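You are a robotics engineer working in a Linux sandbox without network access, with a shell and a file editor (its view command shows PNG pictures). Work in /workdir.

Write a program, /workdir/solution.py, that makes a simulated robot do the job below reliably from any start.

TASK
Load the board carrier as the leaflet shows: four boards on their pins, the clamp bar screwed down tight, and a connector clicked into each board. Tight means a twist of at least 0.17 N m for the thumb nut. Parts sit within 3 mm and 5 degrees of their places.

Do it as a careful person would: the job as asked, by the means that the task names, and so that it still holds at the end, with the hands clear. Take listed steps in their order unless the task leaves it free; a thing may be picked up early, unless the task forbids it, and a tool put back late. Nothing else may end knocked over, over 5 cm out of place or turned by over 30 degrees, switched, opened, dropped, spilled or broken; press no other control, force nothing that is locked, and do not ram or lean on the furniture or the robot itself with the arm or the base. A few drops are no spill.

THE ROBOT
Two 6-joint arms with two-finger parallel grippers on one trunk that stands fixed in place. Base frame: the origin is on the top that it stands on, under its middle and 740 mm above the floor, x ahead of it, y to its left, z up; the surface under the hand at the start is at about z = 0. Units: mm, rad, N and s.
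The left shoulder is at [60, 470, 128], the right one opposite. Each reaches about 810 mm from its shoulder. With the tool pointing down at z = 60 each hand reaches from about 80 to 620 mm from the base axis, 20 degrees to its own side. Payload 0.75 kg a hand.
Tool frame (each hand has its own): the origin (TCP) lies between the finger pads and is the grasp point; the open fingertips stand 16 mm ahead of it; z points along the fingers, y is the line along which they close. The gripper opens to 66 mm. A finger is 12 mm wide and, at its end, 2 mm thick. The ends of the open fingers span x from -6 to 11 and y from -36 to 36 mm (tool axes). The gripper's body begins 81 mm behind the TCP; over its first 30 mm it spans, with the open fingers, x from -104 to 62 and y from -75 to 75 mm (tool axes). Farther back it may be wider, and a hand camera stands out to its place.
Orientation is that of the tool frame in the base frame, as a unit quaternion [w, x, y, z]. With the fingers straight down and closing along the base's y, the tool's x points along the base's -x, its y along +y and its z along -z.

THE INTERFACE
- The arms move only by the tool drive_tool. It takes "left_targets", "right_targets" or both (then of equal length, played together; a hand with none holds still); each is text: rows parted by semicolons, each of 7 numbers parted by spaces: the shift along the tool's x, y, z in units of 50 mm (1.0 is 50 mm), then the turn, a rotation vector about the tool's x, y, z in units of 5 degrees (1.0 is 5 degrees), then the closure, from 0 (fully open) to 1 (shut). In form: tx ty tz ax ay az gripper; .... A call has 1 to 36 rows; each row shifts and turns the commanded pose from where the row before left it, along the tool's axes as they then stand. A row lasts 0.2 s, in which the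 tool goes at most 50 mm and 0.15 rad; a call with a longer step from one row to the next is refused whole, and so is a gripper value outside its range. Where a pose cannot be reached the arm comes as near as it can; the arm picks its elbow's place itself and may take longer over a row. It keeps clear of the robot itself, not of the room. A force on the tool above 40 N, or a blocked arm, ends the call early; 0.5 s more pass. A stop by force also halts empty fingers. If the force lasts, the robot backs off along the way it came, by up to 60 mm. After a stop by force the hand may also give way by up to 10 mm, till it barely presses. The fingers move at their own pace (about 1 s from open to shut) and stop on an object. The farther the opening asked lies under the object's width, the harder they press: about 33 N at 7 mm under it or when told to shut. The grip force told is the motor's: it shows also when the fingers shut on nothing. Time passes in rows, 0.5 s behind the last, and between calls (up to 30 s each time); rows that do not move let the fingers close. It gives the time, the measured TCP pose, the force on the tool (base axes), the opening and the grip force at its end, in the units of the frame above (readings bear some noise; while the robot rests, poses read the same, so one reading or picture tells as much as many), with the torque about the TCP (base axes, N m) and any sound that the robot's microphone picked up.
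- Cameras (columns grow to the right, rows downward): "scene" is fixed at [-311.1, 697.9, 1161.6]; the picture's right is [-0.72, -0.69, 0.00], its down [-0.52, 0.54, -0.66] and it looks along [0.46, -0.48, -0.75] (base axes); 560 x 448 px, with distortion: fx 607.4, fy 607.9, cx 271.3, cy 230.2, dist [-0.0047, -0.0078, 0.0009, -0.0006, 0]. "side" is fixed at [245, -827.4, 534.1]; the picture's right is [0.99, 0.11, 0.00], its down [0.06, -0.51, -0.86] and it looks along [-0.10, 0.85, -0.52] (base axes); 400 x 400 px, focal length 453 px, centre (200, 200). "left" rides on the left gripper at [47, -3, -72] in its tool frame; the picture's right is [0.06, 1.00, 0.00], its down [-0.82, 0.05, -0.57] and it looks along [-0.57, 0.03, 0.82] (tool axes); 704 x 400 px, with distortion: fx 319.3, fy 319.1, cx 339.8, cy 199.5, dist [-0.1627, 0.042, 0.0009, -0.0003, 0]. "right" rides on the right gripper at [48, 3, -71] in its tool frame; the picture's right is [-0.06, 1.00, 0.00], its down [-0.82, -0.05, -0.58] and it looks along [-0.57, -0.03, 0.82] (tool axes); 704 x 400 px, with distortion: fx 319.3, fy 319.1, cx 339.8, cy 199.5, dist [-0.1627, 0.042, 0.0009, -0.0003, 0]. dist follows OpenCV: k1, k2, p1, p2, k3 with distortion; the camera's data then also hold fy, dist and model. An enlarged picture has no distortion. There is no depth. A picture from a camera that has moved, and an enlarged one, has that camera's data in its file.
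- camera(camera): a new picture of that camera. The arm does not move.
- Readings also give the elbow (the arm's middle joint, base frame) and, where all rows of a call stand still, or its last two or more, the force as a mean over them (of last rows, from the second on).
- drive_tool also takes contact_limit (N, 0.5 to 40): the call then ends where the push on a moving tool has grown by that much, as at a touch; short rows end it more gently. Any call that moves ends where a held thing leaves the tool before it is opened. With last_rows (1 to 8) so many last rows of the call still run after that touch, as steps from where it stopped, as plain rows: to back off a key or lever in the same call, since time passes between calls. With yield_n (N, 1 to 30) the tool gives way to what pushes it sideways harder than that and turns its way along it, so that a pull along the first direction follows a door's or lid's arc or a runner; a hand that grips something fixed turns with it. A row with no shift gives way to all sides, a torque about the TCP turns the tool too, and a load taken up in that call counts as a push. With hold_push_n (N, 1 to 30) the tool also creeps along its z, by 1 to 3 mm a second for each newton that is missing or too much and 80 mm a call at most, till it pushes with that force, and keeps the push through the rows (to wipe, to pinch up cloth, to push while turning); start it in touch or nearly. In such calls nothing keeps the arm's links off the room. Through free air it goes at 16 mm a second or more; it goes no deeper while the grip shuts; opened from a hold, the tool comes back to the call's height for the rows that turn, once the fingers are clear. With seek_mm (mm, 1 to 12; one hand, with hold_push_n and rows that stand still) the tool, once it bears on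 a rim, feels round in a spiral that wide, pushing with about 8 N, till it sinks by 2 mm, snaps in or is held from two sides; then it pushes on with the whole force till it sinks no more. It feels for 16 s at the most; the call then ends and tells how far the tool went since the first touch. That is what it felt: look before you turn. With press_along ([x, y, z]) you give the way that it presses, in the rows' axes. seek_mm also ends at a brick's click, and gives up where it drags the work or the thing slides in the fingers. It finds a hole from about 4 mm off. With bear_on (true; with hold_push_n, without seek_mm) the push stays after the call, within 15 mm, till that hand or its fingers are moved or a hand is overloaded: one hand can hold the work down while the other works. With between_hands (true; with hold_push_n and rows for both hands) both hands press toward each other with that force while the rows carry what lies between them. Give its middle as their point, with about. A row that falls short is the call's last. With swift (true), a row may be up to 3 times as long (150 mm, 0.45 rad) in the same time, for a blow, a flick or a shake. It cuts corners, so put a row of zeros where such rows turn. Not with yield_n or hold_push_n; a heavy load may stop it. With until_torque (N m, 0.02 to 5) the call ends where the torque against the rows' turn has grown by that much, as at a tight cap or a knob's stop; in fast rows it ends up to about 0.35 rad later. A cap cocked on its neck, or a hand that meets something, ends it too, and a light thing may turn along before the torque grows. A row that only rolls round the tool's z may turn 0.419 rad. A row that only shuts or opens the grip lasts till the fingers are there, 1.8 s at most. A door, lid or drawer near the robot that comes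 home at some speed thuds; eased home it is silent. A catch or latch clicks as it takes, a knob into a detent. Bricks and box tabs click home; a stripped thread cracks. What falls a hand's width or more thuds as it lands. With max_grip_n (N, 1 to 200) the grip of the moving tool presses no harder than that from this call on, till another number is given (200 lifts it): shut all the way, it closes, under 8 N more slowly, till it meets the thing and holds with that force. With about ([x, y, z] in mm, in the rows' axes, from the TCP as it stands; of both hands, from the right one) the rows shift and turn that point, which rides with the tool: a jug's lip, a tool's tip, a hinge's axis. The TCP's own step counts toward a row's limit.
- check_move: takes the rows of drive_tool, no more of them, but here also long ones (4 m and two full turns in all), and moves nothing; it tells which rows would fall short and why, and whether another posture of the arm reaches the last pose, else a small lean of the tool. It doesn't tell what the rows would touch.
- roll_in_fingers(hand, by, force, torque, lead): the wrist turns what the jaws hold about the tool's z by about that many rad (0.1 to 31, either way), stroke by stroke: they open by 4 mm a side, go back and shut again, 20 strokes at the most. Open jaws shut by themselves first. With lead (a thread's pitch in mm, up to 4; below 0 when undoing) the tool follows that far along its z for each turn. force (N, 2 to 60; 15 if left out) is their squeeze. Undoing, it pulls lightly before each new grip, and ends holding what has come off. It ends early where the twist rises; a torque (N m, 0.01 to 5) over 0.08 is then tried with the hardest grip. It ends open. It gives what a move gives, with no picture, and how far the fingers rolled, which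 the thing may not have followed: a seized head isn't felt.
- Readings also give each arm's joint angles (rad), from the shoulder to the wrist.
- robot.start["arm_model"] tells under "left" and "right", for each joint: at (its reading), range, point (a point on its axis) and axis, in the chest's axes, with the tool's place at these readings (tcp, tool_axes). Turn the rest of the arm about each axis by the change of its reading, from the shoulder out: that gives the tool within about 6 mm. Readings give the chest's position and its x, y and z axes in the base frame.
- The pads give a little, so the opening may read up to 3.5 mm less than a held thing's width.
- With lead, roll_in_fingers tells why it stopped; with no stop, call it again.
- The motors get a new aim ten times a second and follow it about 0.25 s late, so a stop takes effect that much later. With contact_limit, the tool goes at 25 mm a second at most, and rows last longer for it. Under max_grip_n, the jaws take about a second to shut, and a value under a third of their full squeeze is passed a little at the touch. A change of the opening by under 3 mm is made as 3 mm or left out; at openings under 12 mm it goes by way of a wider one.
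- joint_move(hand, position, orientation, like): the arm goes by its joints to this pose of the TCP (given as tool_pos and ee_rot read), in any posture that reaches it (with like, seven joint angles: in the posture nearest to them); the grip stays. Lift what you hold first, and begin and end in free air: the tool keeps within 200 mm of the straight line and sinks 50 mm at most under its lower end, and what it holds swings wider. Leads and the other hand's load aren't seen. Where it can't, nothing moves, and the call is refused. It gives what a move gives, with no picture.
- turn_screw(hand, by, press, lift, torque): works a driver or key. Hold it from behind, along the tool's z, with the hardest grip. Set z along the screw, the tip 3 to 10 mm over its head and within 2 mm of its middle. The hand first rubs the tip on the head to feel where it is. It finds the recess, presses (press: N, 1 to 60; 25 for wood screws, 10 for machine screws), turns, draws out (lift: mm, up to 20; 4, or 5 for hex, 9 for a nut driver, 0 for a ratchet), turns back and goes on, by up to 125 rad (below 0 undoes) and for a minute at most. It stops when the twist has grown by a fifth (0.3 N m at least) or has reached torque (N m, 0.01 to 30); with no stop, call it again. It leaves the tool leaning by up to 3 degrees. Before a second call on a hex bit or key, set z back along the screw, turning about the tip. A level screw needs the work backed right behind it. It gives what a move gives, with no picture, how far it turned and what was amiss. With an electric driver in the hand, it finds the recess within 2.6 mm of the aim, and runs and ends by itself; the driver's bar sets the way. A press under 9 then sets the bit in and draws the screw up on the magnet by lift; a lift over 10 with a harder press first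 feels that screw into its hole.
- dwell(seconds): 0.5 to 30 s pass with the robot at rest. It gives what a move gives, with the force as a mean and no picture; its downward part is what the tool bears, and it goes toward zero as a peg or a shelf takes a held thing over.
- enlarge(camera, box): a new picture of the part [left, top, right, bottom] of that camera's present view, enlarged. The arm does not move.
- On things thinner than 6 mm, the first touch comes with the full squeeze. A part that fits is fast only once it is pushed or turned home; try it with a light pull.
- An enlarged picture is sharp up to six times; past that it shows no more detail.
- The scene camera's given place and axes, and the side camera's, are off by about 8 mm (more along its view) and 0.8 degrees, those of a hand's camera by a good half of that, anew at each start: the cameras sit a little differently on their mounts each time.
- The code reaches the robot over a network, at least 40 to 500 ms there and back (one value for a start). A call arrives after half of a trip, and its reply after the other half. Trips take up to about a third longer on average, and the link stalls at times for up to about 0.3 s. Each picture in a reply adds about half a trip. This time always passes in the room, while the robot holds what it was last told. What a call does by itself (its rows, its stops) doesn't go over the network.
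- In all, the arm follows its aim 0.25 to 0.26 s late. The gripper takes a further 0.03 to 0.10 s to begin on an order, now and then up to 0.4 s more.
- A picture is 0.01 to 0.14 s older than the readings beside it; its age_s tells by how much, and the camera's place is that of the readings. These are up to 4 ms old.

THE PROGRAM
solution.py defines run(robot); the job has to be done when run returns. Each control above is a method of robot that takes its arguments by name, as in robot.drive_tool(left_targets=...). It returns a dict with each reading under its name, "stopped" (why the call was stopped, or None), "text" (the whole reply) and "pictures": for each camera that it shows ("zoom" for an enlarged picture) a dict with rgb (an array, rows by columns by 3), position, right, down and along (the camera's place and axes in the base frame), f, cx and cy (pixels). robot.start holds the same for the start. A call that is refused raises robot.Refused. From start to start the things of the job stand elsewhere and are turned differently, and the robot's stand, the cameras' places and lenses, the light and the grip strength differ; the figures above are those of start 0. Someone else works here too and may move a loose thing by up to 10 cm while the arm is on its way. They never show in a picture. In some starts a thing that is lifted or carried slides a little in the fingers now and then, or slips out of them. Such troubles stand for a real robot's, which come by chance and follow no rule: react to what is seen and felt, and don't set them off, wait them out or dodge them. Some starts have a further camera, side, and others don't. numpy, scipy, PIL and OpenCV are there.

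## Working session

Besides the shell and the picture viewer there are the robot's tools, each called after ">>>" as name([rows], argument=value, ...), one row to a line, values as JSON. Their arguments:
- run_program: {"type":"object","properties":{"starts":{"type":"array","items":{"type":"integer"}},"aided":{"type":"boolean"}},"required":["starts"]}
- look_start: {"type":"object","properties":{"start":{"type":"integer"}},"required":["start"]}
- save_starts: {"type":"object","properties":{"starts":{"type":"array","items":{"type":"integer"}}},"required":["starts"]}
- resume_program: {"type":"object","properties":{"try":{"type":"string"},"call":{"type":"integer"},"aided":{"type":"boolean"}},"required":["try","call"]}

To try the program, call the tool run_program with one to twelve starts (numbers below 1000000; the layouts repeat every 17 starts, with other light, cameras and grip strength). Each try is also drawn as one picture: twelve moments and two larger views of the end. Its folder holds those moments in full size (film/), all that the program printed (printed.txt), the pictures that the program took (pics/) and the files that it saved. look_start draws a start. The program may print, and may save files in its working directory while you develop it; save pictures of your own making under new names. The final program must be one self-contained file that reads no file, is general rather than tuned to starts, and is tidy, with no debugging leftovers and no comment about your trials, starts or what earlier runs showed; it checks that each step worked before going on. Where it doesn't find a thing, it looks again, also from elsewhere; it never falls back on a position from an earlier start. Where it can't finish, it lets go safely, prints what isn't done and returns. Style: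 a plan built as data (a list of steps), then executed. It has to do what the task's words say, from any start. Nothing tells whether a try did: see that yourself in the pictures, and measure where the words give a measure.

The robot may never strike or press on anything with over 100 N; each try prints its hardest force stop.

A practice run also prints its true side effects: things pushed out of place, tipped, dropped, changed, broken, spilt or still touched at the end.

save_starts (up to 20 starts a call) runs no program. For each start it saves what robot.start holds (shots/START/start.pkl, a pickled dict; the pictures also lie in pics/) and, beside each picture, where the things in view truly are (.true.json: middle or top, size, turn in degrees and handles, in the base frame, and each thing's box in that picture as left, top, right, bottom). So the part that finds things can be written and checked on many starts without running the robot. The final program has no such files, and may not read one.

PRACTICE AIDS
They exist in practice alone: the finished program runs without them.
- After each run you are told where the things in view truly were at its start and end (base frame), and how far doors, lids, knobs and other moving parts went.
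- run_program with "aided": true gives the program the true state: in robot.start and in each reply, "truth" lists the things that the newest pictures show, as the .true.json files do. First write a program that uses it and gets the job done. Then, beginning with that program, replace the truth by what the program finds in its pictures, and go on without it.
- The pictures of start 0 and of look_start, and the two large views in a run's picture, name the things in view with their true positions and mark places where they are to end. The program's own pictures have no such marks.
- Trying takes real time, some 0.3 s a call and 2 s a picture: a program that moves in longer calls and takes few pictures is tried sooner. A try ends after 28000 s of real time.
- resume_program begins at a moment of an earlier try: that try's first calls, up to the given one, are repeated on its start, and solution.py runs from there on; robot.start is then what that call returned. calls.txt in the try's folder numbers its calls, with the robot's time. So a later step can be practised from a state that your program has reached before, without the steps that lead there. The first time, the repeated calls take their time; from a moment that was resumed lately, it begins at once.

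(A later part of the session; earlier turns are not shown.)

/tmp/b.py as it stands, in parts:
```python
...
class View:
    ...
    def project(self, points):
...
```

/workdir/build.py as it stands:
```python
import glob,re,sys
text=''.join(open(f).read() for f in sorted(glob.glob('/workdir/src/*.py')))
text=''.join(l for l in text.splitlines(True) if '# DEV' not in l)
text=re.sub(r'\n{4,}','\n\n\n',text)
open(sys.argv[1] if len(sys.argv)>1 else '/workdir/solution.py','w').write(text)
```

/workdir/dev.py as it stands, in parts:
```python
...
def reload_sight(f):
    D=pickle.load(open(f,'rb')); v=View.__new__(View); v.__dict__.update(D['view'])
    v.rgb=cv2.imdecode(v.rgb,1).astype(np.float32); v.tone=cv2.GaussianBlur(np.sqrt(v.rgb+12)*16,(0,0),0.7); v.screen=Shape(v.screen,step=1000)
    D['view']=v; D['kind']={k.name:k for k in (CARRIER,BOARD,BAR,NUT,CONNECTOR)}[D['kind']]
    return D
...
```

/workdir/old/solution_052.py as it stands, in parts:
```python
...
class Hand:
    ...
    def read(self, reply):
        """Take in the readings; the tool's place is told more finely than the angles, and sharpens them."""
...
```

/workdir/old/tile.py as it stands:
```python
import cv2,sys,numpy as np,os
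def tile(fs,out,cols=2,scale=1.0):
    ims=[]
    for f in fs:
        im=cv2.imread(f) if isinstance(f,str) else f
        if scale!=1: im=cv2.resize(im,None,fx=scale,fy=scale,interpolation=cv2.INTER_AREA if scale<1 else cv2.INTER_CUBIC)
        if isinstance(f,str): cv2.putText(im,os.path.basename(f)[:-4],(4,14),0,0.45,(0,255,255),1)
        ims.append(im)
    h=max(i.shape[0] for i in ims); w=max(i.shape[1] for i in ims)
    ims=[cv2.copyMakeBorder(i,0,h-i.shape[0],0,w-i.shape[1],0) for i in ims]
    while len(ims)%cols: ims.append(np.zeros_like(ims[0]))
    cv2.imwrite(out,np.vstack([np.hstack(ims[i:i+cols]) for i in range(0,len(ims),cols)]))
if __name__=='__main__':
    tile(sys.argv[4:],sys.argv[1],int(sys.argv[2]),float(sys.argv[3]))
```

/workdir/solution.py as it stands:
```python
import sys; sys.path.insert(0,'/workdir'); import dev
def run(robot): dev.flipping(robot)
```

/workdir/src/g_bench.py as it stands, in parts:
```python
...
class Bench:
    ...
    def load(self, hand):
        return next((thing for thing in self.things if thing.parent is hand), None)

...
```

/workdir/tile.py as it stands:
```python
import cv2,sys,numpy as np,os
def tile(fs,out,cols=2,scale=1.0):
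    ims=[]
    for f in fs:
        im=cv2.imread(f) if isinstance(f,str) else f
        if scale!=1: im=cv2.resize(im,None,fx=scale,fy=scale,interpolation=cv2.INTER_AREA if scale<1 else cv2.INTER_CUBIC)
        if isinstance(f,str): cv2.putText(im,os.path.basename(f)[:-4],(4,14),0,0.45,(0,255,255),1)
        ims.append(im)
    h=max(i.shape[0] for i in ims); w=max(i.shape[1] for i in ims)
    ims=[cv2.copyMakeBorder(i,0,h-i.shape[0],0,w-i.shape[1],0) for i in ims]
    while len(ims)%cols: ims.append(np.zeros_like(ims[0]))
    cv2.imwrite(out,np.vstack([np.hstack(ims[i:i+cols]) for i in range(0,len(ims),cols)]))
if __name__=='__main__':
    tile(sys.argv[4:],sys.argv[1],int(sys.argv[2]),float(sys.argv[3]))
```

>>> run_program(starts=[110,111,109,102,114,116], aided=true)

```text
start 110: the program ran to its end; ended at 744 s after 394 calls; force stops 0; side effects: none; picture: runs/055_start110/film.png
truly, at the start (base frame, mm): board carrier middle [145.0, -199.0, 31.0], turned 105.0 degrees; sensor board middle [245.0, 218.0, 17.0], turned -76.0 degrees; sensor board middle [261.0, 145.0, 17.0], turned -81.0 degrees; sensor board middle [327.0, 235.0, 17.0], turned -79.0 degrees; sensor board middle [343.0, 163.0, 17.0], turned -75.0 degrees; clamp bar middle [332.0, -223.0, 17.0], turned -110.0 degrees; sensor connector middle [474.0, -215.0, 19.0], turned -115.0 degrees; sensor connector middle [378.0, -418.0, 19.0], turned -161.0 degrees; sensor connector middle [503.0, -447.0, 19.0], turned 147.0 degrees; sensor connector middle [428.0, -409.0, 19.0], turned -121.0 degrees; thumb nut middle [464.0, -122.0, 7.0], turned 163.0 degrees; thumb nut middle [381.0, -509.0, 7.0], turned 31.0 degrees; board rest middle [294.0, 190.0, 6.0], turned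 -78.0 degrees; bar rest middle [332.0, -223.0, 6.0], turned -110.0 degrees; carrier leaflet middle [618.0, -116.0, 133.0], turned -90.0 degrees; red scrap tray middle [315.0, 360.0, 15.0], turned -90.0 degrees
truly, at the end (base frame, mm): board carrier middle [145.0, -199.0, 31.0], turned 105.0 degrees; sensor board middle [245.0, 218.0, 17.0], turned -76.0 degrees; sensor board middle [153.0, -228.0, 37.0], turned 105.0 degrees; sensor board middle [327.0, 235.0, 17.0], turned -79.0 degrees; sensor board middle [169.0, -286.0, 37.0], turned 105.0 degrees; clamp bar middle [332.0, -223.0, 17.0], turned -110.0 degrees; sensor connector middle [474.0, -215.0, 19.0], turned -115.0 degrees; sensor connector middle [378.0, -418.0, 19.0], turned -161.0 degrees; sensor connector middle [503.0, -447.0, 19.0], turned 147.0 degrees; sensor connector middle [428.0, -409.0, 19.0], turned -121.0 degrees; thumb nut middle [464.0, -122.0, 7.0], turned 163.0 degrees; thumb nut middle [381.0, -509.0, 7.0], turned 31.0 degrees; bar rest middle [332.0, -223.0, 6.0], turned -110.0 degrees; red scrap tray middle [315.0, 360.0, 15.0], turned -90.0 degrees; scorched sensor plug middle [414.0, 530.0, 19.0], turned -84.0 degrees; board rest middle [294.0, 190.0, 6.0], turned -78.0 degrees

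start 111: the program ran to its end; ended at 763 s after 384 calls; force stops 0; side effects: none; picture: runs/055_start111/film.png
truly, at the start (base frame, mm): board carrier middle [180.0, -194.0, 31.0], turned 156.0 degrees; sensor board middle [214.0, 69.0, 17.0], turned -93.0 degrees; sensor board middle [207.0, -5.0, 17.0], turned -98.0 degrees; sensor board middle [297.0, 61.0, 17.0], turned -96.0 degrees; sensor board middle [291.0, -13.0, 17.0], turned -92.0 degrees; clamp bar middle [427.0, -117.0, 17.0], turned -106.0 degrees; sensor connector middle [407.0, -357.0, 19.0], turned -17.0 degrees; sensor connector middle [217.0, -390.0, 19.0], turned -129.0 degrees; sensor connector middle [289.0, -389.0, 19.0], turned -33.0 degrees; sensor connector middle [378.0, -449.0, 19.0], turned -98.0 degrees; thumb nut middle [516.0, -484.0, 7.0], turned -138.0 degrees; thumb nut middle [336.0, -581.0, 7.0], turned 92.0 degrees; scorched sensor plug middle [414.0, 430.0, 19.0], turned -84.0 degrees; sensor unit leaflet middle [604.0, 460.0, 133.0], turned -90.0 degrees; red scrap tray middle [315.0, 260.0, 15.0], turned -90.0 degrees; carrier leaflet middle [605.0, -234.0, 133.0], turned -90.0 degrees
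truly, at the end (base frame, mm): board carrier middle [180.0, -194.0, 31.0], turned 156.0 degrees; sensor board middle [214.0, 69.0, 17.0], turned -93.0 degrees; sensor board middle [207.0, -5.0, 17.0], turned -98.0 degrees; sensor board middle [97.0, -157.0, 37.0], turned 157.0 degrees; sensor board middle [262.0, -230.0, 37.0], turned 156.0 degrees; clamp bar middle [427.0, -117.0, 17.0], turned -106.0 degrees; sensor connector middle [407.0, -357.0, 19.0], turned -17.0 degrees; sensor connector middle [217.0, -390.0, 19.0], turned -129.0 degrees; sensor connector middle [289.0, -389.0, 19.0], turned -33.0 degrees; sensor connector middle [378.0, -449.0, 19.0], turned -98.0 degrees; thumb nut middle [516.0, -484.0, 7.0], turned -138.0 degrees; thumb nut middle [336.0, -581.0, 7.0], turned 92.0 degrees; scorched sensor plug middle [414.0, 430.0, 19.0], turned -84.0 degrees; red scrap tray middle [315.0, 260.0, 15.0], turned -90.0 degrees; board rest middle [252.0, 28.0, 6.0], turned -95.0 degrees; bar rest middle [427.0, -117.0, 6.0], turned -106.0 degrees

start 109: the program ran to its end; ended at 884 s after 457 calls; force stops 0; side effects: none; picture: runs/055_start109/film.png
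truly, at the start (base frame, mm): board carrier middle [217.0, 47.0, 31.0], turned -126.0 degrees; sensor board middle [199.0, 350.0, 17.0], turned -93.0 degrees; sensor board middle [193.0, 277.0, 17.0], turned -98.0 degrees; sensor board middle [283.0, 343.0, 17.0], turned -96.0 degrees; sensor board middle [277.0, 270.0, 17.0], turned -92.0 degrees; clamp bar middle [414.0, 93.0, 17.0], turned -87.0 degrees; sensor connector middle [563.0, -189.0, 19.0], turned -159.0 degrees; sensor connector middle [372.0, -218.0, 19.0], turned 9.0 degrees; sensor connector middle [381.0, -109.0, 19.0], turned 41.0 degrees; sensor connector middle [317.0, -210.0, 19.0], turned 100.0 degrees; thumb nut middle [328.0, -363.0, 7.0], turned -53.0 degrees; thumb nut middle [405.0, -280.0, 7.0], turned 17.0 degrees; bar rest middle [414.0, 93.0, 6.0], turned -87.0 degrees; board rest middle [238.0, 310.0, 6.0], turned -95.0 degrees; carrier leaflet middle [566.0, 96.0, 133.0], turned -88.0 degrees; red scrap tray middle [315.0, 510.0, 15.0], turned -90.0 degrees
truly, at the end (base frame, mm): board carrier middle [217.0, 47.0, 31.0], turned -126.0 degrees; sensor board middle [199.0, 350.0, 17.0], turned -93.0 degrees; sensor board middle [193.0, 277.0, 17.0], turned -98.0 degrees; sensor board middle [200.0, 23.0, 37.0], turned -126.0 degrees; sensor board middle [165.0, -26.0, 37.0], turned -126.0 degrees; clamp bar middle [414.0, 93.0, 17.0], turned -87.0 degrees; sensor connector middle [563.0, -189.0, 19.0], turned -159.0 degrees; sensor connector middle [372.0, -218.0, 19.0], turned 9.0 degrees; sensor connector middle [381.0, -109.0, 19.0], turned 41.0 degrees; thumb nut middle [328.0, -363.0, 7.0], turned -53.0 degrees; thumb nut middle [405.0, -280.0, 7.0], turned 17.0 degrees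; red scrap tray middle [315.0, 510.0, 15.0], turned -90.0 degrees; bar rest middle [414.0, 93.0, 6.0], turned -87.0 degrees; board rest middle [238.0, 310.0, 6.0], turned -95.0 degrees; carrier leaflet middle [566.0, 96.0, 133.0], turned -88.0 degrees; scorched sensor plug middle [414.0, 680.0, 19.0], turned -84.0 degrees

start 102: the program ran to its end; ended at 802 s after 369 calls; force stops 0; side effects: none; picture: runs/055_start102/film.png
truly, at the start (base frame, mm): board carrier middle [252.0, -47.0, 31.0], turned -91.0 degrees; sensor board middle [113.0, 235.0, 17.0], turned -64.0 degrees; sensor board middle [142.0, 167.0, 17.0], turned -69.0 degrees; sensor board middle [189.0, 269.0, 17.0], turned -67.0 degrees; sensor board middle [219.0, 201.0, 17.0], turned -63.0 degrees; clamp bar middle [355.0, -33.0, 17.0], turned -90.0 degrees; sensor connector middle [262.0, -397.0, 19.0], turned -13.0 degrees; sensor connector middle [364.0, -237.0, 19.0], turned -39.0 degrees; sensor connector middle [352.0, -293.0, 19.0], turned -164.0 degrees; sensor connector middle [371.0, -330.0, 19.0], turned 92.0 degrees; thumb nut middle [193.0, -232.0, 7.0], turned -72.0 degrees; thumb nut middle [201.0, -295.0, 7.0], turned 35.0 degrees; bar rest middle [355.0, -33.0, 6.0], turned -90.0 degrees; carrier leaflet middle [508.0, -75.0, 133.0], turned -88.0 degrees; board rest middle [166.0, 218.0, 6.0], turned -66.0 degrees; red scrap tray middle [265.0, 410.0, 15.0], turned -90.0 degrees
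truly, at the end (base frame, mm): board carrier middle [252.0, -47.0, 31.0], turned -91.0 degrees; sensor board middle [252.0, -78.0, 37.0], turned -91.0 degrees; sensor board middle [142.0, 167.0, 17.0], turned -69.0 degrees; sensor board middle [190.0, 269.0, 17.0], turned -67.0 degrees; sensor board middle [251.0, -137.0, 37.0], turned -91.0 degrees; clamp bar middle [355.0, -33.0, 17.0], turned -90.0 degrees; sensor connector middle [262.0, -397.0, 19.0], turned -13.0 degrees; sensor connector middle [364.0, -237.0, 19.0], turned -39.0 degrees; sensor connector middle [352.0, -293.0, 19.0], turned -164.0 degrees; sensor connector middle [371.0, -330.0, 19.0], turned 92.0 degrees; thumb nut middle [193.0, -232.0, 7.0], turned -72.0 degrees; thumb nut middle [201.0, -295.0, 7.0], turned 35.0 degrees; bar rest middle [355.0, -33.0, 6.0], turned -90.0 degrees; red scrap tray middle [265.0, 410.0, 15.0], turned -90.0 degrees; carrier leaflet middle [508.0, -75.0, 133.0], turned -88.0 degrees; scorched sensor plug middle [364.0, 580.0, 19.0], turned -84.0 degrees

start 114: the program ran to its end; ended at 271 s after 127 calls; force stops 0; side effects: none; picture: runs/055_start114/film.png
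truly, at the start (base frame, mm): board carrier middle [243.0, -18.0, 31.0], turned -89.0 degrees; sensor board middle [207.0, 311.0, 17.0], turned -104.0 degrees; sensor board middle [187.0, 240.0, 17.0], turned -109.0 degrees; sensor board middle [288.0, 288.0, 17.0], turned -107.0 degrees; sensor board middle [267.0, 216.0, 17.0], turned -103.0 degrees; clamp bar middle [395.0, 5.0, 17.0], turned -93.0 degrees; sensor connector middle [92.0, 9.0, 19.0], turned -93.0 degrees; sensor connector middle [330.0, -220.0, 19.0], turned -100.0 degrees; sensor connector middle [141.0, 59.0, 19.0], turned -11.0 degrees; sensor connector middle [361.0, -286.0, 19.0], turned 52.0 degrees; thumb nut middle [432.0, -340.0, 7.0], turned -39.0 degrees; thumb nut middle [181.0, -271.0, 7.0], turned 147.0 degrees; carrier leaflet middle [544.0, -56.0, 133.0], turned -91.0 degrees; bar rest middle [395.0, 5.0, 6.0], turned -93.0 degrees; board rest middle [237.0, 264.0, 6.0], turned -106.0 degrees; red scrap tray middle [265.0, 460.0, 15.0], turned -90.0 degrees
truly, at the end (base frame, mm): board carrier middle [243.0, -18.0, 31.0], turned -89.0 degrees; sensor board middle [207.0, 311.0, 17.0], turned -104.0 degrees; sensor board middle [187.0, 240.0, 17.0], turned -109.0 degrees; sensor board middle [288.0, 288.0, 17.0], turned -107.0 degrees; sensor board middle [118.0, -65.0, 5.0], turned 73.0 degrees; clamp bar middle [395.0, 5.0, 17.0], turned -93.0 degrees; sensor connector middle [92.0, 9.0, 19.0], turned -93.0 degrees; sensor connector middle [330.0, -220.0, 19.0], turned -100.0 degrees; sensor connector middle [141.0, 59.0, 19.0], turned -11.0 degrees; sensor connector middle [361.0, -286.0, 19.0], turned 52.0 degrees; thumb nut middle [432.0, -340.0, 7.0], turned -39.0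 degrees; thumb nut middle [181.0, -271.0, 7.0], turned 147.0 degrees; red scrap tray middle [265.0, 460.0, 15.0], turned -90.0 degrees; board rest middle [237.0, 264.0, 6.0], turned -106.0 degrees; bar rest middle [395.0, 5.0, 6.0], turned -93.0 degrees; sensor unit leaflet middle [553.0, 660.0, 133.0], turned -90.0 degrees

start 116: the program ran to its end; ended at 1211 s after 488 calls; force stops 0; side effects: none; picture: runs/055_start116/film.png
truly, at the start (base frame, mm): board carrier middle [256.0, -47.0, 31.0], turned -90.0 degrees; sensor board middle [157.0, 258.0, 17.0], turned -75.0 degrees; sensor board middle [174.0, 186.0, 17.0], turned -80.0 degrees; sensor board middle [239.0, 278.0, 17.0], turned -78.0 degrees; sensor board middle [255.0, 206.0, 17.0], turned -74.0 degrees; clamp bar middle [350.0, 7.0, 17.0], turned -89.0 degrees; sensor connector middle [218.0, -230.0, 19.0], turned 29.0 degrees; sensor connector middle [478.0, -267.0, 19.0], turned -175.0 degrees; sensor connector middle [177.0, -43.0, 19.0], turned -93.0 degrees; sensor connector middle [372.0, -218.0, 19.0], turned -179.0 degrees; thumb nut middle [88.0, -75.0, 7.0], turned 31.0 degrees; thumb nut middle [318.0, -360.0, 7.0], turned 22.0 degrees; bar rest middle [350.0, 7.0, 6.0], turned -89.0 degrees; carrier leaflet middle [530.0, -18.0, 133.0], turned -90.0 degrees; board rest middle [206.0, 232.0, 6.0], turned -77.0 degrees
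truly, at the end (base frame, mm): board carrier middle [256.0, -47.0, 31.0], turned -90.0 degrees; sensor board middle [256.0, -77.0, 37.0], turned -90.0 degrees; sensor board middle [197.0, -71.0, 26.0], turned 86.0 degrees; sensor board middle [238.0, 278.0, 17.0], turned -78.0 degrees; sensor board middle [256.0, -137.0, 37.0], turned -89.0 degrees; clamp bar middle [350.0, 7.0, 17.0], turned -89.0 degrees; sensor connector middle [218.0, -230.0, 19.0], turned 29.0 degrees; sensor connector middle [478.0, -267.0, 19.0], turned -175.0 degrees; sensor connector middle [177.0, -43.0, 19.0], turned -93.0 degrees; sensor connector middle [372.0, -218.0, 19.0], turned -179.0 degrees; thumb nut middle [88.0, -75.0, 7.0], turned 31.0 degrees; thumb nut middle [318.0, -360.0, 7.0], turned 22.0 degrees; bar rest middle [350.0, 7.0, 6.0], turned -89.0 degrees; carrier leaflet middle [530.0, -18.0, 133.0], turned -90.0 degrees; board rest middle [206.0, 232.0, 6.0], turned -77.0 degrees
```

```bash
cd /workdir; for s in 110 111 109 102 114 116; do echo "--- $s"; grep -E "^setback|NOT DONE|WALL|TRACE|^missing|^ONTO|^FOUND|^==|^done: board|^DOWN" runs/055_start$s/log.txt | cut -c1-230; done; tail -8 runs/055_start114/log.txt | cut -c1-220; grep -n "CK .* down" runs/055_start116/log.txt; awk '/CK .* down/{c++} c==2' runs/055_start116/log.txt | head -50 | cut -c1-130
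```

```text
--- 110
ONTO [ 370. -300.    0.]
DOWN [([245.0, 218.0, 17.0], -76.0, [12.0, 23.0]), ([261.0, 145.0, 17.0], -81.0, [12.0, 23.0]), ([327.0, 235.0, 17.0], -79.0, [12.0, 23.0]), ([373.0, -298.0, 5.0], 8.0, [0.0, 11.0])]
FOUND True [ 369.21 -297.79   12.4 ] 179.72778680040327
== board right 44 (0, 0) 5.2 False 180 132
== board right 26 (0, 0) 0.8 True 1 196
done: board 1 on its pins
ONTO [ 181.39 -197.28   34.07]
DOWN [([245.0, 218.0, 17.0], -76.0, [12.0, 23.0]), ([187.0, -196.0, 31.0], 82.0, [22.0, 41.0]), ([327.0, 235.0, 17.0], -79.0, [12.0, 23.0]), ([169.0, -286.0, 37.0], 105.0, [32.0, 43.0])]
FOUND True [ 183.34 -196.52   36.55] 173.057431336255
== board right 54 (180, 0) 7.0 False 173 290
== board right 26 (0, 0) 0.8 True 1 350
done: board 2 on its pins
WALL 971.5243444442749
--- 111
ONTO [ 330. -140.    0.]
DOWN [([214.0, 69.0, 17.0], -93.0, [12.0, 23.0]), ([207.0, -5.0, 17.0], -98.0, [12.0, 23.0]), ([297.0, 61.0, 17.0], -96.0, [12.0, 23.0]), ([330.0, -138.0, 4.0], 47.0, [-6.0, 15.0])]
FOUND True [ 326.74 -137.44    9.82] 169.63039735451977
== board right 44 (0, 0) 5.2 False 170 135
== board right 26 (0, 0) 2.5 True 0 197
done: board 1 on its pins
ONTO [ 162.85 -248.32   32.58]
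DOWN [([214.0, 69.0, 17.0], -93.0, [12.0, 23.0]), ([207.0, -5.0, 17.0], -98.0, [12.0, 23.0]), ([143.0, -255.0, 11.0], 74.0, [-7.0, 29.0]), ([262.0, -230.0, 37.0], 156.0, [32.0, 43.0])]
FOUND True [ 139.54 -258.32   15.51] 148.91581043810396
== board right 54 (180, 30) 6.8 False 149 286
== board right 26 (0, 0) 1.9 True 0 347
done: board 4 on its pins
WALL 959.8498682975769
--- 109
ONTO None
DOWN [([199.0, 350.0, 17.0], -93.0, [12.0, 23.0]), ([193.0, 277.0, 17.0], -98.0, [12.0, 23.0]), ([283.0, 343.0, 17.0], -96.0, [12.0, 23.0]), ([328.0, -2.0, 5.0], 63.0, [0.0, 11.0])]
FOUND True [329.16  -1.94  12.18] 179.31570163378672
== board left 54 (0, 0) 5.3 False 179 137
== board right 26 (0, 0) 0.8 True 1 193
setback at 'board 4 on its pins': the board is not seen where it should be
   TRACE seen:7 < see_resting:20 < pick:119 < carry:317 < install:342 < carry_out:71
== board left 26 (180, 0) 1.1 True 1 208
done: board 4 on its pins
ONTO [213.56  29.02  33.77]
DOWN [([199.0, 350.0, 17.0], -93.0, [12.0, 23.0]), ([193.0, 277.0, 17.0], -98.0, [12.0, 23.0]), ([211.0, 27.0, 37.0], 63.0, [27.0, 46.0]), ([165.0, -26.0, 37.0], -126.0, [32.0, 43.0])]
FOUND True [209.93  26.52  42.48] 171.00757738779038
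== board left 44 (180, 0) 5.8 False 171 311
== board left 26 (0, 0) 0.9 True 0 379
setback at 'board 3 on its pins': the left hand did not get round the board
   TRACE pick:124 < carry:317 < install:342 < carry_out:71
== board right 26 (180, 0) 1.1 True 1 419
done: board 3 on its pins
WALL 1101.2691221237183
--- 102
ONTO None
DOWN [([113.0, 235.0, 17.0], -64.0, [12.0, 23.0]), ([142.0, 167.0, 17.0], -69.0, [12.0, 23.0]), ([190.0, 269.0, 17.0], -67.0, [12.0, 23.0]), ([124.0, -1.0, 4.0], 56.0, [-6.0, 15.0])]
FOUND True [124.88   0.11   9.78] 169.00101459018018
== board left 44 (0, 15) 6.0 False 169 140
== board right 26 (0, 0) 1.3 True 0 196
done: board 4 on its pins
ONTO [243.18 -27.32  34.34]
DOWN [([235.0, -36.0, 36.0], 72.0, [17.0, 55.0]), ([142.0, 167.0, 17.0], -69.0, [12.0, 23.0]), ([190.0, 269.0, 17.0], -67.0, [12.0, 23.0]), ([251.0, -137.0, 37.0], -91.0, [32.0, 43.0])]
FOUND True [233.46 -34.36  40.64] 154.71982098318776
setback at 'board 3 on its pins': the hands cannot turn the board over
   TRACE turning_leg:169 < install:336 < carry_out:71
== board left 54 (0, 0) 6.6 False 155 293
setback at 'board 3 on its pins': the right hand was stopped: stopped in row 27 (right hand): the held thing left the tool; the commanded pose is now the measured one
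   TRACE play:96 < travel:114 < lay_down:231 < set_upright:282 < install:340 < carry_out:71
== board right 26 (0, 0) 0.9 True 1 335
done: board 3 on its pins
WALL 1074.234722852707
--- 114
ONTO None
setback in flip_down the right hand was stopped: stopped in row 33 (right hand): the held thing left the tool; the commanded pose is now the measured one
   TRACE play:96 < travel:114 < visit:132 < flip_down:178 < flipping:197
--- 116
ONTO None
DOWN [([157.0, 258.0, 17.0], -75.0, [12.0, 23.0]), ([174.0, 186.0, 17.0], -80.0, [12.0, 23.0]), ([238.0, 278.0, 17.0], -78.0, [12.0, 23.0]), ([105.0, 21.0, 4.0], 121.0, [-6.0, 15.0])]
FOUND True [107.44  18.83   9.89] 169.32477362741292
== board left 44 (0, 15) 6.0 False 169 141
== board right 26 (180, 0) 1.0 True 1 203
done: board 4 on its pins
ONTO [218.86 -75.49  34.07]
DOWN [([157.0, 258.0, 17.0], -75.0, [12.0, 23.0]), ([200.0, -71.0, 26.0], 84.0, [7.0, 45.0]), ([238.0, 278.0, 17.0], -78.0, [12.0, 23.0]), ([256.0, -137.0, 37.0], -89.0, [32.0, 43.0])]
missing ['board']
FOUND False [217.95 -76.09  20.  ] 8.537736462515939e-07
== board left 54 (0, -12) 2.4 True 0 438
done: board 3 on its pins
WALL 1586.539433479309
      offered [-0.4  -0.12  0.99  0.41  0.31  0.2 ] t 246.4 [289.85 -22.4  200.16] F [-0.5, -1.4, 2.0] M [0.1, -0.02, 0.11] open 65.7
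 54 reach_off r board f=0.88 L=211 at [290.   -1.4 201.1] yaw -0.2 tilt 91.2 d [ 0.5 -0.5  0.4  0.   0.1 -0.1] 0.2s
      offered [ 0.34 -0.64  1.82  0.39 -0.   -0.08] t 248.0 [289.59 -10.42 199.51] F [-2.6, -3.2, 0.3] M [0.07, 0.01, 0.12] open 65.7
      offered [ 0.09 -0.13  0.55  0.18 -0.18 -0.15] t 249.2 [289.84 -10.93 200.77] F [2.3, 2.9, -2.9] M [-0.03, 0.01, -0.09] open 65.7
   [126] drive_tool {} stopped=stopped in row 33 (right hand): the held thing left the tool; the commanded pose is now the measured one {'t': 271.0, 'heard': 'thud', 'stopped in row 33 (right hand)': 'the held thing left
setback in flip_down the right hand was stopped: stopped in row 33 (right hand): the held thing left the tool; the commanded pose is now the measured one
   TRACE play:96 < travel:114 < visit:132 < flip_down:178 < flipping:197
   TRUTH [('d carrier', [243.0, -18.0, 31.0], -89.0, [0.0, 63.0]), ('sor board', [207.0, 311.0, 17.0], -104.0, [12.0, 23.0]), ('sor board', [187.0, 240.0, 17.0], -109.0, [12.0, 23.0]), ('sor board', [288.0, 288.0, 17.0],
71:CK 133 down
187:CK 284 down
CK 284 down
123 see_resti r carri f=0.48 L=3705 at [259.8 -50.8   0. ] yaw -90.3 tilt 0.3 d [ 2.3  1.1  0.   0.   0.3 -0.2] 0.6s
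124 fit_falle r board f=0.24 L=879 at [242.  -82.9  49.3] yaw -0.2 tilt 1.9 d [ 24.1  -6.8 -12.7  -1.9   0.   -0.2] 1.3s
125 fit_falle r board f=0.21 L=898 at [246.1 -76.7  41.4] yaw -0.6 tilt 19.7 d [ 28.1  -0.8 -29.    1.7  -0.5  -0.6] 1.4s
126 fit_falle r board f=0.22 L=886 at [244.1 -79.7  48.5] yaw 179.4 tilt 20.5 d [ 26.1  -3.4 -21.9  -1.   -3.9 179.3] 0.9s
127 fit_falle r board f=0.17 L=808 at [242.4 -87.7  58.1] yaw 169.6 tilt 17.6 d [ 24.7 -11.6 -10.7   1.5   4.4 168.6] 0.7s
128 fit_falle r board f=0.20 L=692 at [225.3 -46.   34.2] yaw -92.9 tilt 18.6 d [  7.1  30.1 -34.6   1.8  -2.5 -92. ] 0.7s
129 fit_falle r board f=0.22 L=284 at [238.3 -94.4  70.9] yaw -0.3 tilt 179.7 d [ 20.3 -18.3  -1.8  -0.1  -0.3  -0.3] 0.5s
130 fit_falle r board f=0.31 L=292 at [249.6 -83.2  52.1] yaw -172.2 tilt 166.0 d [  31.6   -7.4  -21.1   -0.    -1.5 -172.2] 0.6s
131 fit_falle r board f=0.27 L=256 at [201.2 -77.8  47.1] yaw -8.5 tilt 164.4 d [-16.8  -1.5 -30.4   0.5  -0.4  -8.5] 0.6s
132 fit_falle r board f=0.29 L=202 at [251.6 -85.3  36.4] yaw 89.7 tilt 164.5 d [ 33.4  -9.2 -39.3  -0.4   0.4  89.7] 0.6s
133 fit_falle r board f=0.27 L=239 at [241.1 -89.5  61.6] yaw -0.3 tilt 164.1 d [ 23.4 -13.4 -14.1  -0.   -0.9  -0.3] 0.6s
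134 fit_falle r board f=0.28 L=899 at [244.2 -83.2  49.6] yaw -6.3 tilt 8.9 d [ 2.2 -0.3  0.3  0.1 -8.9 -6.1] 0.7s
135 fit_falle r board f=0.22 L=843 at [250.5 -81.9  48.9] yaw -179.5 tilt 1.7 d [   6.4    1.3  -13.1   -2.     1.6 -179.5] 0.7s
136 fit_falle r board f=0.21 L=902 at [246.2 -76.3  41.1] yaw -0.8 tilt 20.2 d [  2.1   6.6 -29.2   2.1  -1.3  -0.8] 0.9s
137 fit_falle r board f=0.19 L=808 at [253.2 -83.5  37.4] yaw 89.8 tilt 16.6 d [  9.1  -0.  -32.9   1.6   0.6  89.8] 0.8s
138 fit_falle r board f=0.18 L=818 at [242.3 -86.8  58.3] yaw 171.0 tilt 18.9 d [ -1.5  -3.6 -10.5  -1.2   1.9 170.6] 0.7s
139 fit_falle r board f=0.20 L=908 at [251.6 -80.4  37.9] yaw 89.6 tilt 20.4 d [  7.3   2.8 -30.9   0.5  -3.2  89. ] 0.7s
140 fit_falle r board f=0.61 L=279 at [251.9 -80.8  47.5] yaw 179.6 tilt 179.4 d [  7.8   2.4 -25.2  -0.9   0.3 179.6] 0.5s
141 fit_falle r board f=0.37 L=210 at [258.6 -82.1  32.8] yaw -90.4 tilt 165.4 d [ 14.5   0.8 -40.4  -0.1  -0.7 -90.4] 0.5s
142 fit_falle r board f=0.00 L=0 at [244.1 -83.4  77.5] yaw 0.0 tilt 165.0 d [0. 0. 0. 0. 0. 0.] 0.5s
143 fit_falle r board f=0.58 L=228 at [258.2 -86.8  44.2] yaw 87.9 tilt 166.6 d [ 13.9  -3.6 -31.5  -0.7  -3.6  88.6] 0.6s
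144 fit_falle r board f=0.57 L=228 at [256.  -87.7  45.9] yaw -90.3 tilt 166.1 d [ 12.2  -4.5 -29.8   1.2   0.6 -90.2] 0.6s
145 fit_falle r board f=0.23 L=860 at [241.  -89.7  61.6] yaw 173.8 tilt 12.3 d [ -9.5  -7.9  12.7  -8.9 -10.8  -7.3] 0.7s
146 fit_falle r board f=0.34 L=343 at [261.  -76.1  25.6] yaw -90.3 tilt 0.2 d [ -5.   -0.  -36.4  -0.1  -0.2 -90.3] 0.8s
147 fit_falle r board f=0.12 L=903 at [248.2 -62.2  44. ] yaw -8.0 tilt 16.6 d [-17.8  13.6 -26.4  -1.4   0.5  -8. ] 0.8s
148 fit_falle r board f=0.17 L=758 at [250.7 -87.5  45.7] yaw 89.4 tilt 17.3 d [-15.2 -11.2 -24.7   0.5   0.6  89.4] 0.8s
149 fit_falle r board f=0.17 L=820 at [242.9 -83.4  50.8] yaw 170.7 tilt 18.3 d [-22.8  -7.3 -18.   -0.3   1.  170.5] 0.8s
150 fit_falle r board f=0.22 L=556 at [253.9 -76.7  28.7] yaw 88.2 tilt 18.5 d [-12.3  -0.7 -40.1  -1.   -1.6  87.7] 0.7s
151 fit_falle r board f=0.00 L=0 at [266.  -76.1  72.7] yaw 0.0 tilt 180.0 d [0. 0. 0. 0. 0. 0.] 0.6s
152 fit_falle r board f=0.11 L=27 at [255.8 -85.7  36.5] yaw 79.9 tilt 165.1 d [-10.1  -9.8 -36.7   0.1   0.   79.9] 0.6s
153 fit_falle r board f=0.34 L=207 at [245.8 -70.9  80.8] yaw -101.2 tilt 167.9 d [ -20.1    5.4    3.3   -1.5    3.1 -101.2] 0.7s
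154 fit_falle r board f=0.39 L=260 at [255.3 -77.   37.7] yaw 179.6 tilt 166.5 d [-10.8  -0.9 -38.    2.4  -0.7 179.7] 0.6s
155 fit_falle r board f=0.40 L=287 at [255.5 -75.2  37.3] yaw -0.3 tilt 165.8 d [-10.3   0.9 -38.4   0.8   0.8  -0.1] 0.7s
156 fit_falle r board f=0.24 L=586 at [261.  -74.7  26.5] yaw -90.6 tilt 9.5 d [ 0.   1.3  0.9 -1.   9.5 -0.5] 0.5s
157 fit_falle r board f=0.22 L=841 at [254.2 -82.7  36.9] yaw -90.2 tilt 1.1 d [ -6.8  -6.6 -25.1   1.    0.6 -90.2] 0.7s
158 fit_falle r board f=0.12 L=888 at [250.4 -59.9  39.7] yaw -8.4 tilt 18.2 d [-10.6  15.9 -30.7   0.1  -0.7  -8.4] 0.8s
159 fit_falle r board f=0.17 L=760 at [251.2 -86.7  44.4] yaw 88.5 tilt 17.6 d [ -9.8 -10.4 -26.   -0.6   1.3  88.5] 0.8s
160 fit_falle r board f=0.19 L=900 at [250.8 -82.4  41.6] yaw -90.0 tilt 19.7 d [-10.   -6.3 -27.2   1.6   1.1 -90.1] 0.8s
161 fit_falle r board f=0.19 L=608 at [254.  -77.5  28.9] yaw 88.8 tilt 18.2 d [ -7.3  -1.4 -39.9  -2.2  -2.   87.9] 0.7s
162 fit_falle r board f=0.10 L=184 at [259.4 -79.   25.4] yaw -90.1 tilt 179.8 d [ -1.6  -2.9 -47.3   0.3   0.  -90.2] 0.6s
163 fit_falle r board f=0.19 L=45 at [264.3 -81.   25.1] yaw -89.5 tilt 165.2 d [  3.3  -5.1 -48.1   0.2  -0.1 -89.5] 0.6s
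164 fit_falle r board f=0.09 L=51 at [264.9 -74.6  21. ] yaw -89.8 tilt 165.0 d [  3.9   1.7 -56.5  -0.1  -0.1 -89.8] 0.6s
165 fit_falle r board f=0.46 L=262 at [258.2 -83.4  44.1] yaw -89.8 tilt 163.0 d [ -3.   -7.3 -31.6   1.4   1.8 -89.7] 0.6s
166 fit_falle r board f=0.45 L=265 at [257.8 -83.6  44.7] yaw 90.1 tilt 162.5 d [ -3.   -7.5 -31.    1.8  -2.1  90.1] 0.7s
167 fit_falle r board f=0.25 L=774 at [252.2 -86.2  40. ] yaw -90.3 tilt 12.9 d [ -1.9  -3.5   3.2 -13.9  -0.2  -0.2] 0.6s
168 fit_falle r board f=0.30 L=807 at [250.9 -28.   46.7] yaw 179.3 tilt 2.0 d [  3.   10.5 -15.3  -1.4   2.7 179.3] 1.2s
169 fit_falle r board f=0.12 L=767 at [223.9 -52.6  47.4] yaw -97.8 tilt 18.9 d [-24.  -14.3 -23.   -0.2  -1.5 -97.8] 1.1s
170 fit_falle r board f=0.18 L=768 at [244.7 -38.4  67.9] yaw -179.2 tilt 18.0 d [  -3.2    0.4   -2.5   -1.4   -0.  -179.2] 1.1s
171 fit_falle r board f=0.14 L=806 at [255.1 -25.6  33.1] yaw -89.5 tilt 17.4 d [  7.5  12.9 -35.7  -1.4   0.3 -89.2] 1.3s
```

```bash
cd /workdir && cat > t20.py <<'E'
import dev,pickle,sys,time,glob
from dev import *
fs=sorted(glob.glob('runs/055_start116/o/*.pkl'),key=lambda f:int(os.path.basename(f)[:-4]))
views={}
for f in fs:
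    n=int(os.path.basename(f)[:-4])
    if n<124: continue
    D=pickle.load(open(f,'rb'))
    if D['who'].startswith('fit_f') and D['view']['n'] not in views: views[D['view']['n']]=f
print(len(views),list(views))
ims=[]
for n,f in views.items():
    D=reload_sight(f); v=D['view']; p=v.project(np.array([[200,-71,26.]]))[0]
    if np.all(p>v.size*0.2) and np.all(p<v.size*0.8): ims.append((n,f))
print([n for n,f in ims]); pickle.dump(ims,open('/tmp/v116.pkl','wb'))
tile([f'runs/055_start116/o/{n:03d}.jpg' for n,f in ims[:12]],'/tmp/t20.png',4,0.5)
E
python3 t20.py
```

```text
40 [124, 135, 146, 157, 168, 179, 190, 201, 212, 223, 234, 245, 256, 268, 279, 290, 301, 312, 323, 334, 345, 356, 367, 378, 389, 400, 412, 423, 434, 445, 456, 467, 478, 489, 500, 511, 522, 533, 579, 590]
[124, 135, 146, 168, 190, 201, 212, 223, 234, 256, 268, 279, 290, 301, 323, 334, 345, 356, 367, 378, 412, 445, 456, 467, 478, 489, 500, 522]
```

View /tmp/t20.png

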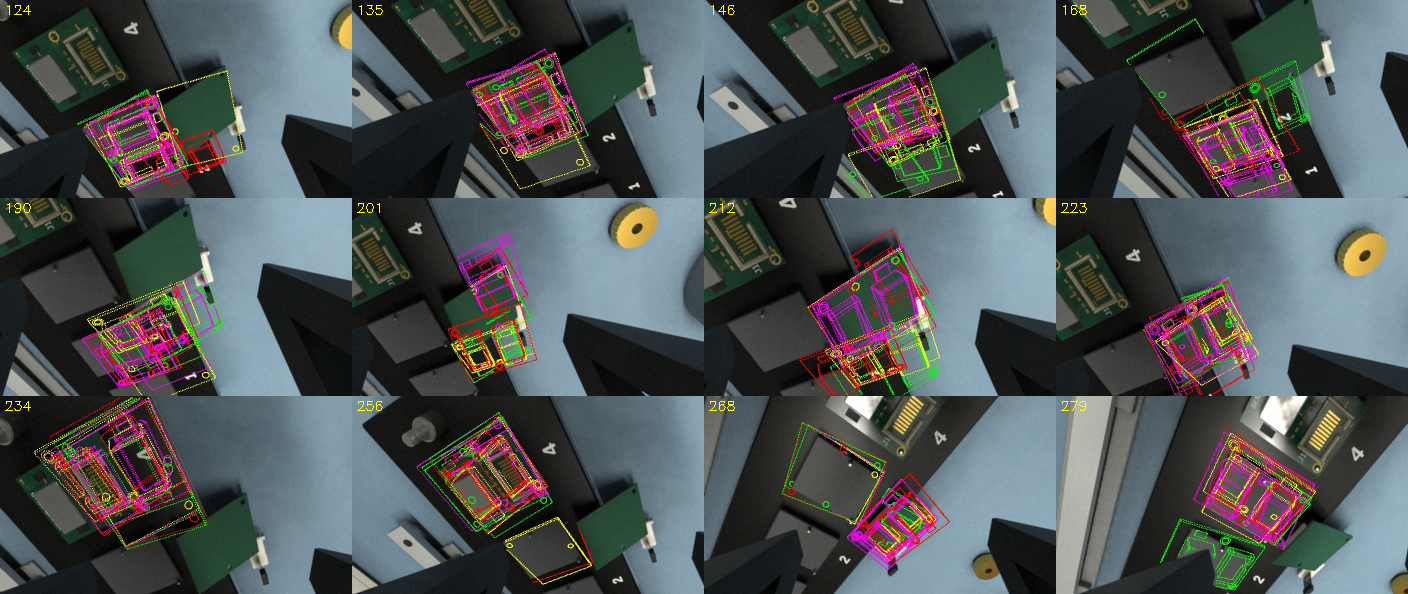

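```bash
cd /workdir && python3 build.py && cp solution.py old/solution_056.py && cp -r src old/src_056 && wc -l solution.py && (python3 -m pyflakes solution.py 2>/dev/null || python3 - <<'E'
import ast,builtins,re
src=open('solution.py').read(); t=ast.parse(src)
defined=set(dir(builtins)); used=set()
for n in ast.walk(t):
    if isinstance(n,(ast.FunctionDef,ast.ClassDef)): defined.add(n.name)
    elif isinstance(n,ast.arg): defined.add(n.arg)
    elif isinstance(n,ast.alias): defined.add((n.asname or n.name).split('.')[0])
    elif isinstance(n,ast.ExceptHandler) and n.name: defined.add(n.name)
    elif isinstance(n,ast.Name): (used if isinstance(n.ctx,ast.Load) else defined).add(n.id)
    elif isinstance(n,ast.Attribute): used.add('.'+n.attr)
print('undefined',{u for u in used if u[0]!='.'}-defined)
print('unused',[n.name for n in ast.walk(t) if isinstance(n,(ast.FunctionDef,ast.ClassDef)) and n.name not in used and '.'+n.name not in used and n.name[0]!='_'])
print([ (i+1,len(l)) for i,l in enumerate(src.splitlines()) if len(l)>125])
E
); diff old/solution_052.py solution.py | grep -c '^[<>]'; grep -n "DEV\|open(\|truth" solution.py
```

```text
2288 solution.py
undefined set()
unused []
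[(1374, 128), (1696, 127), (1805, 126)]
133
```

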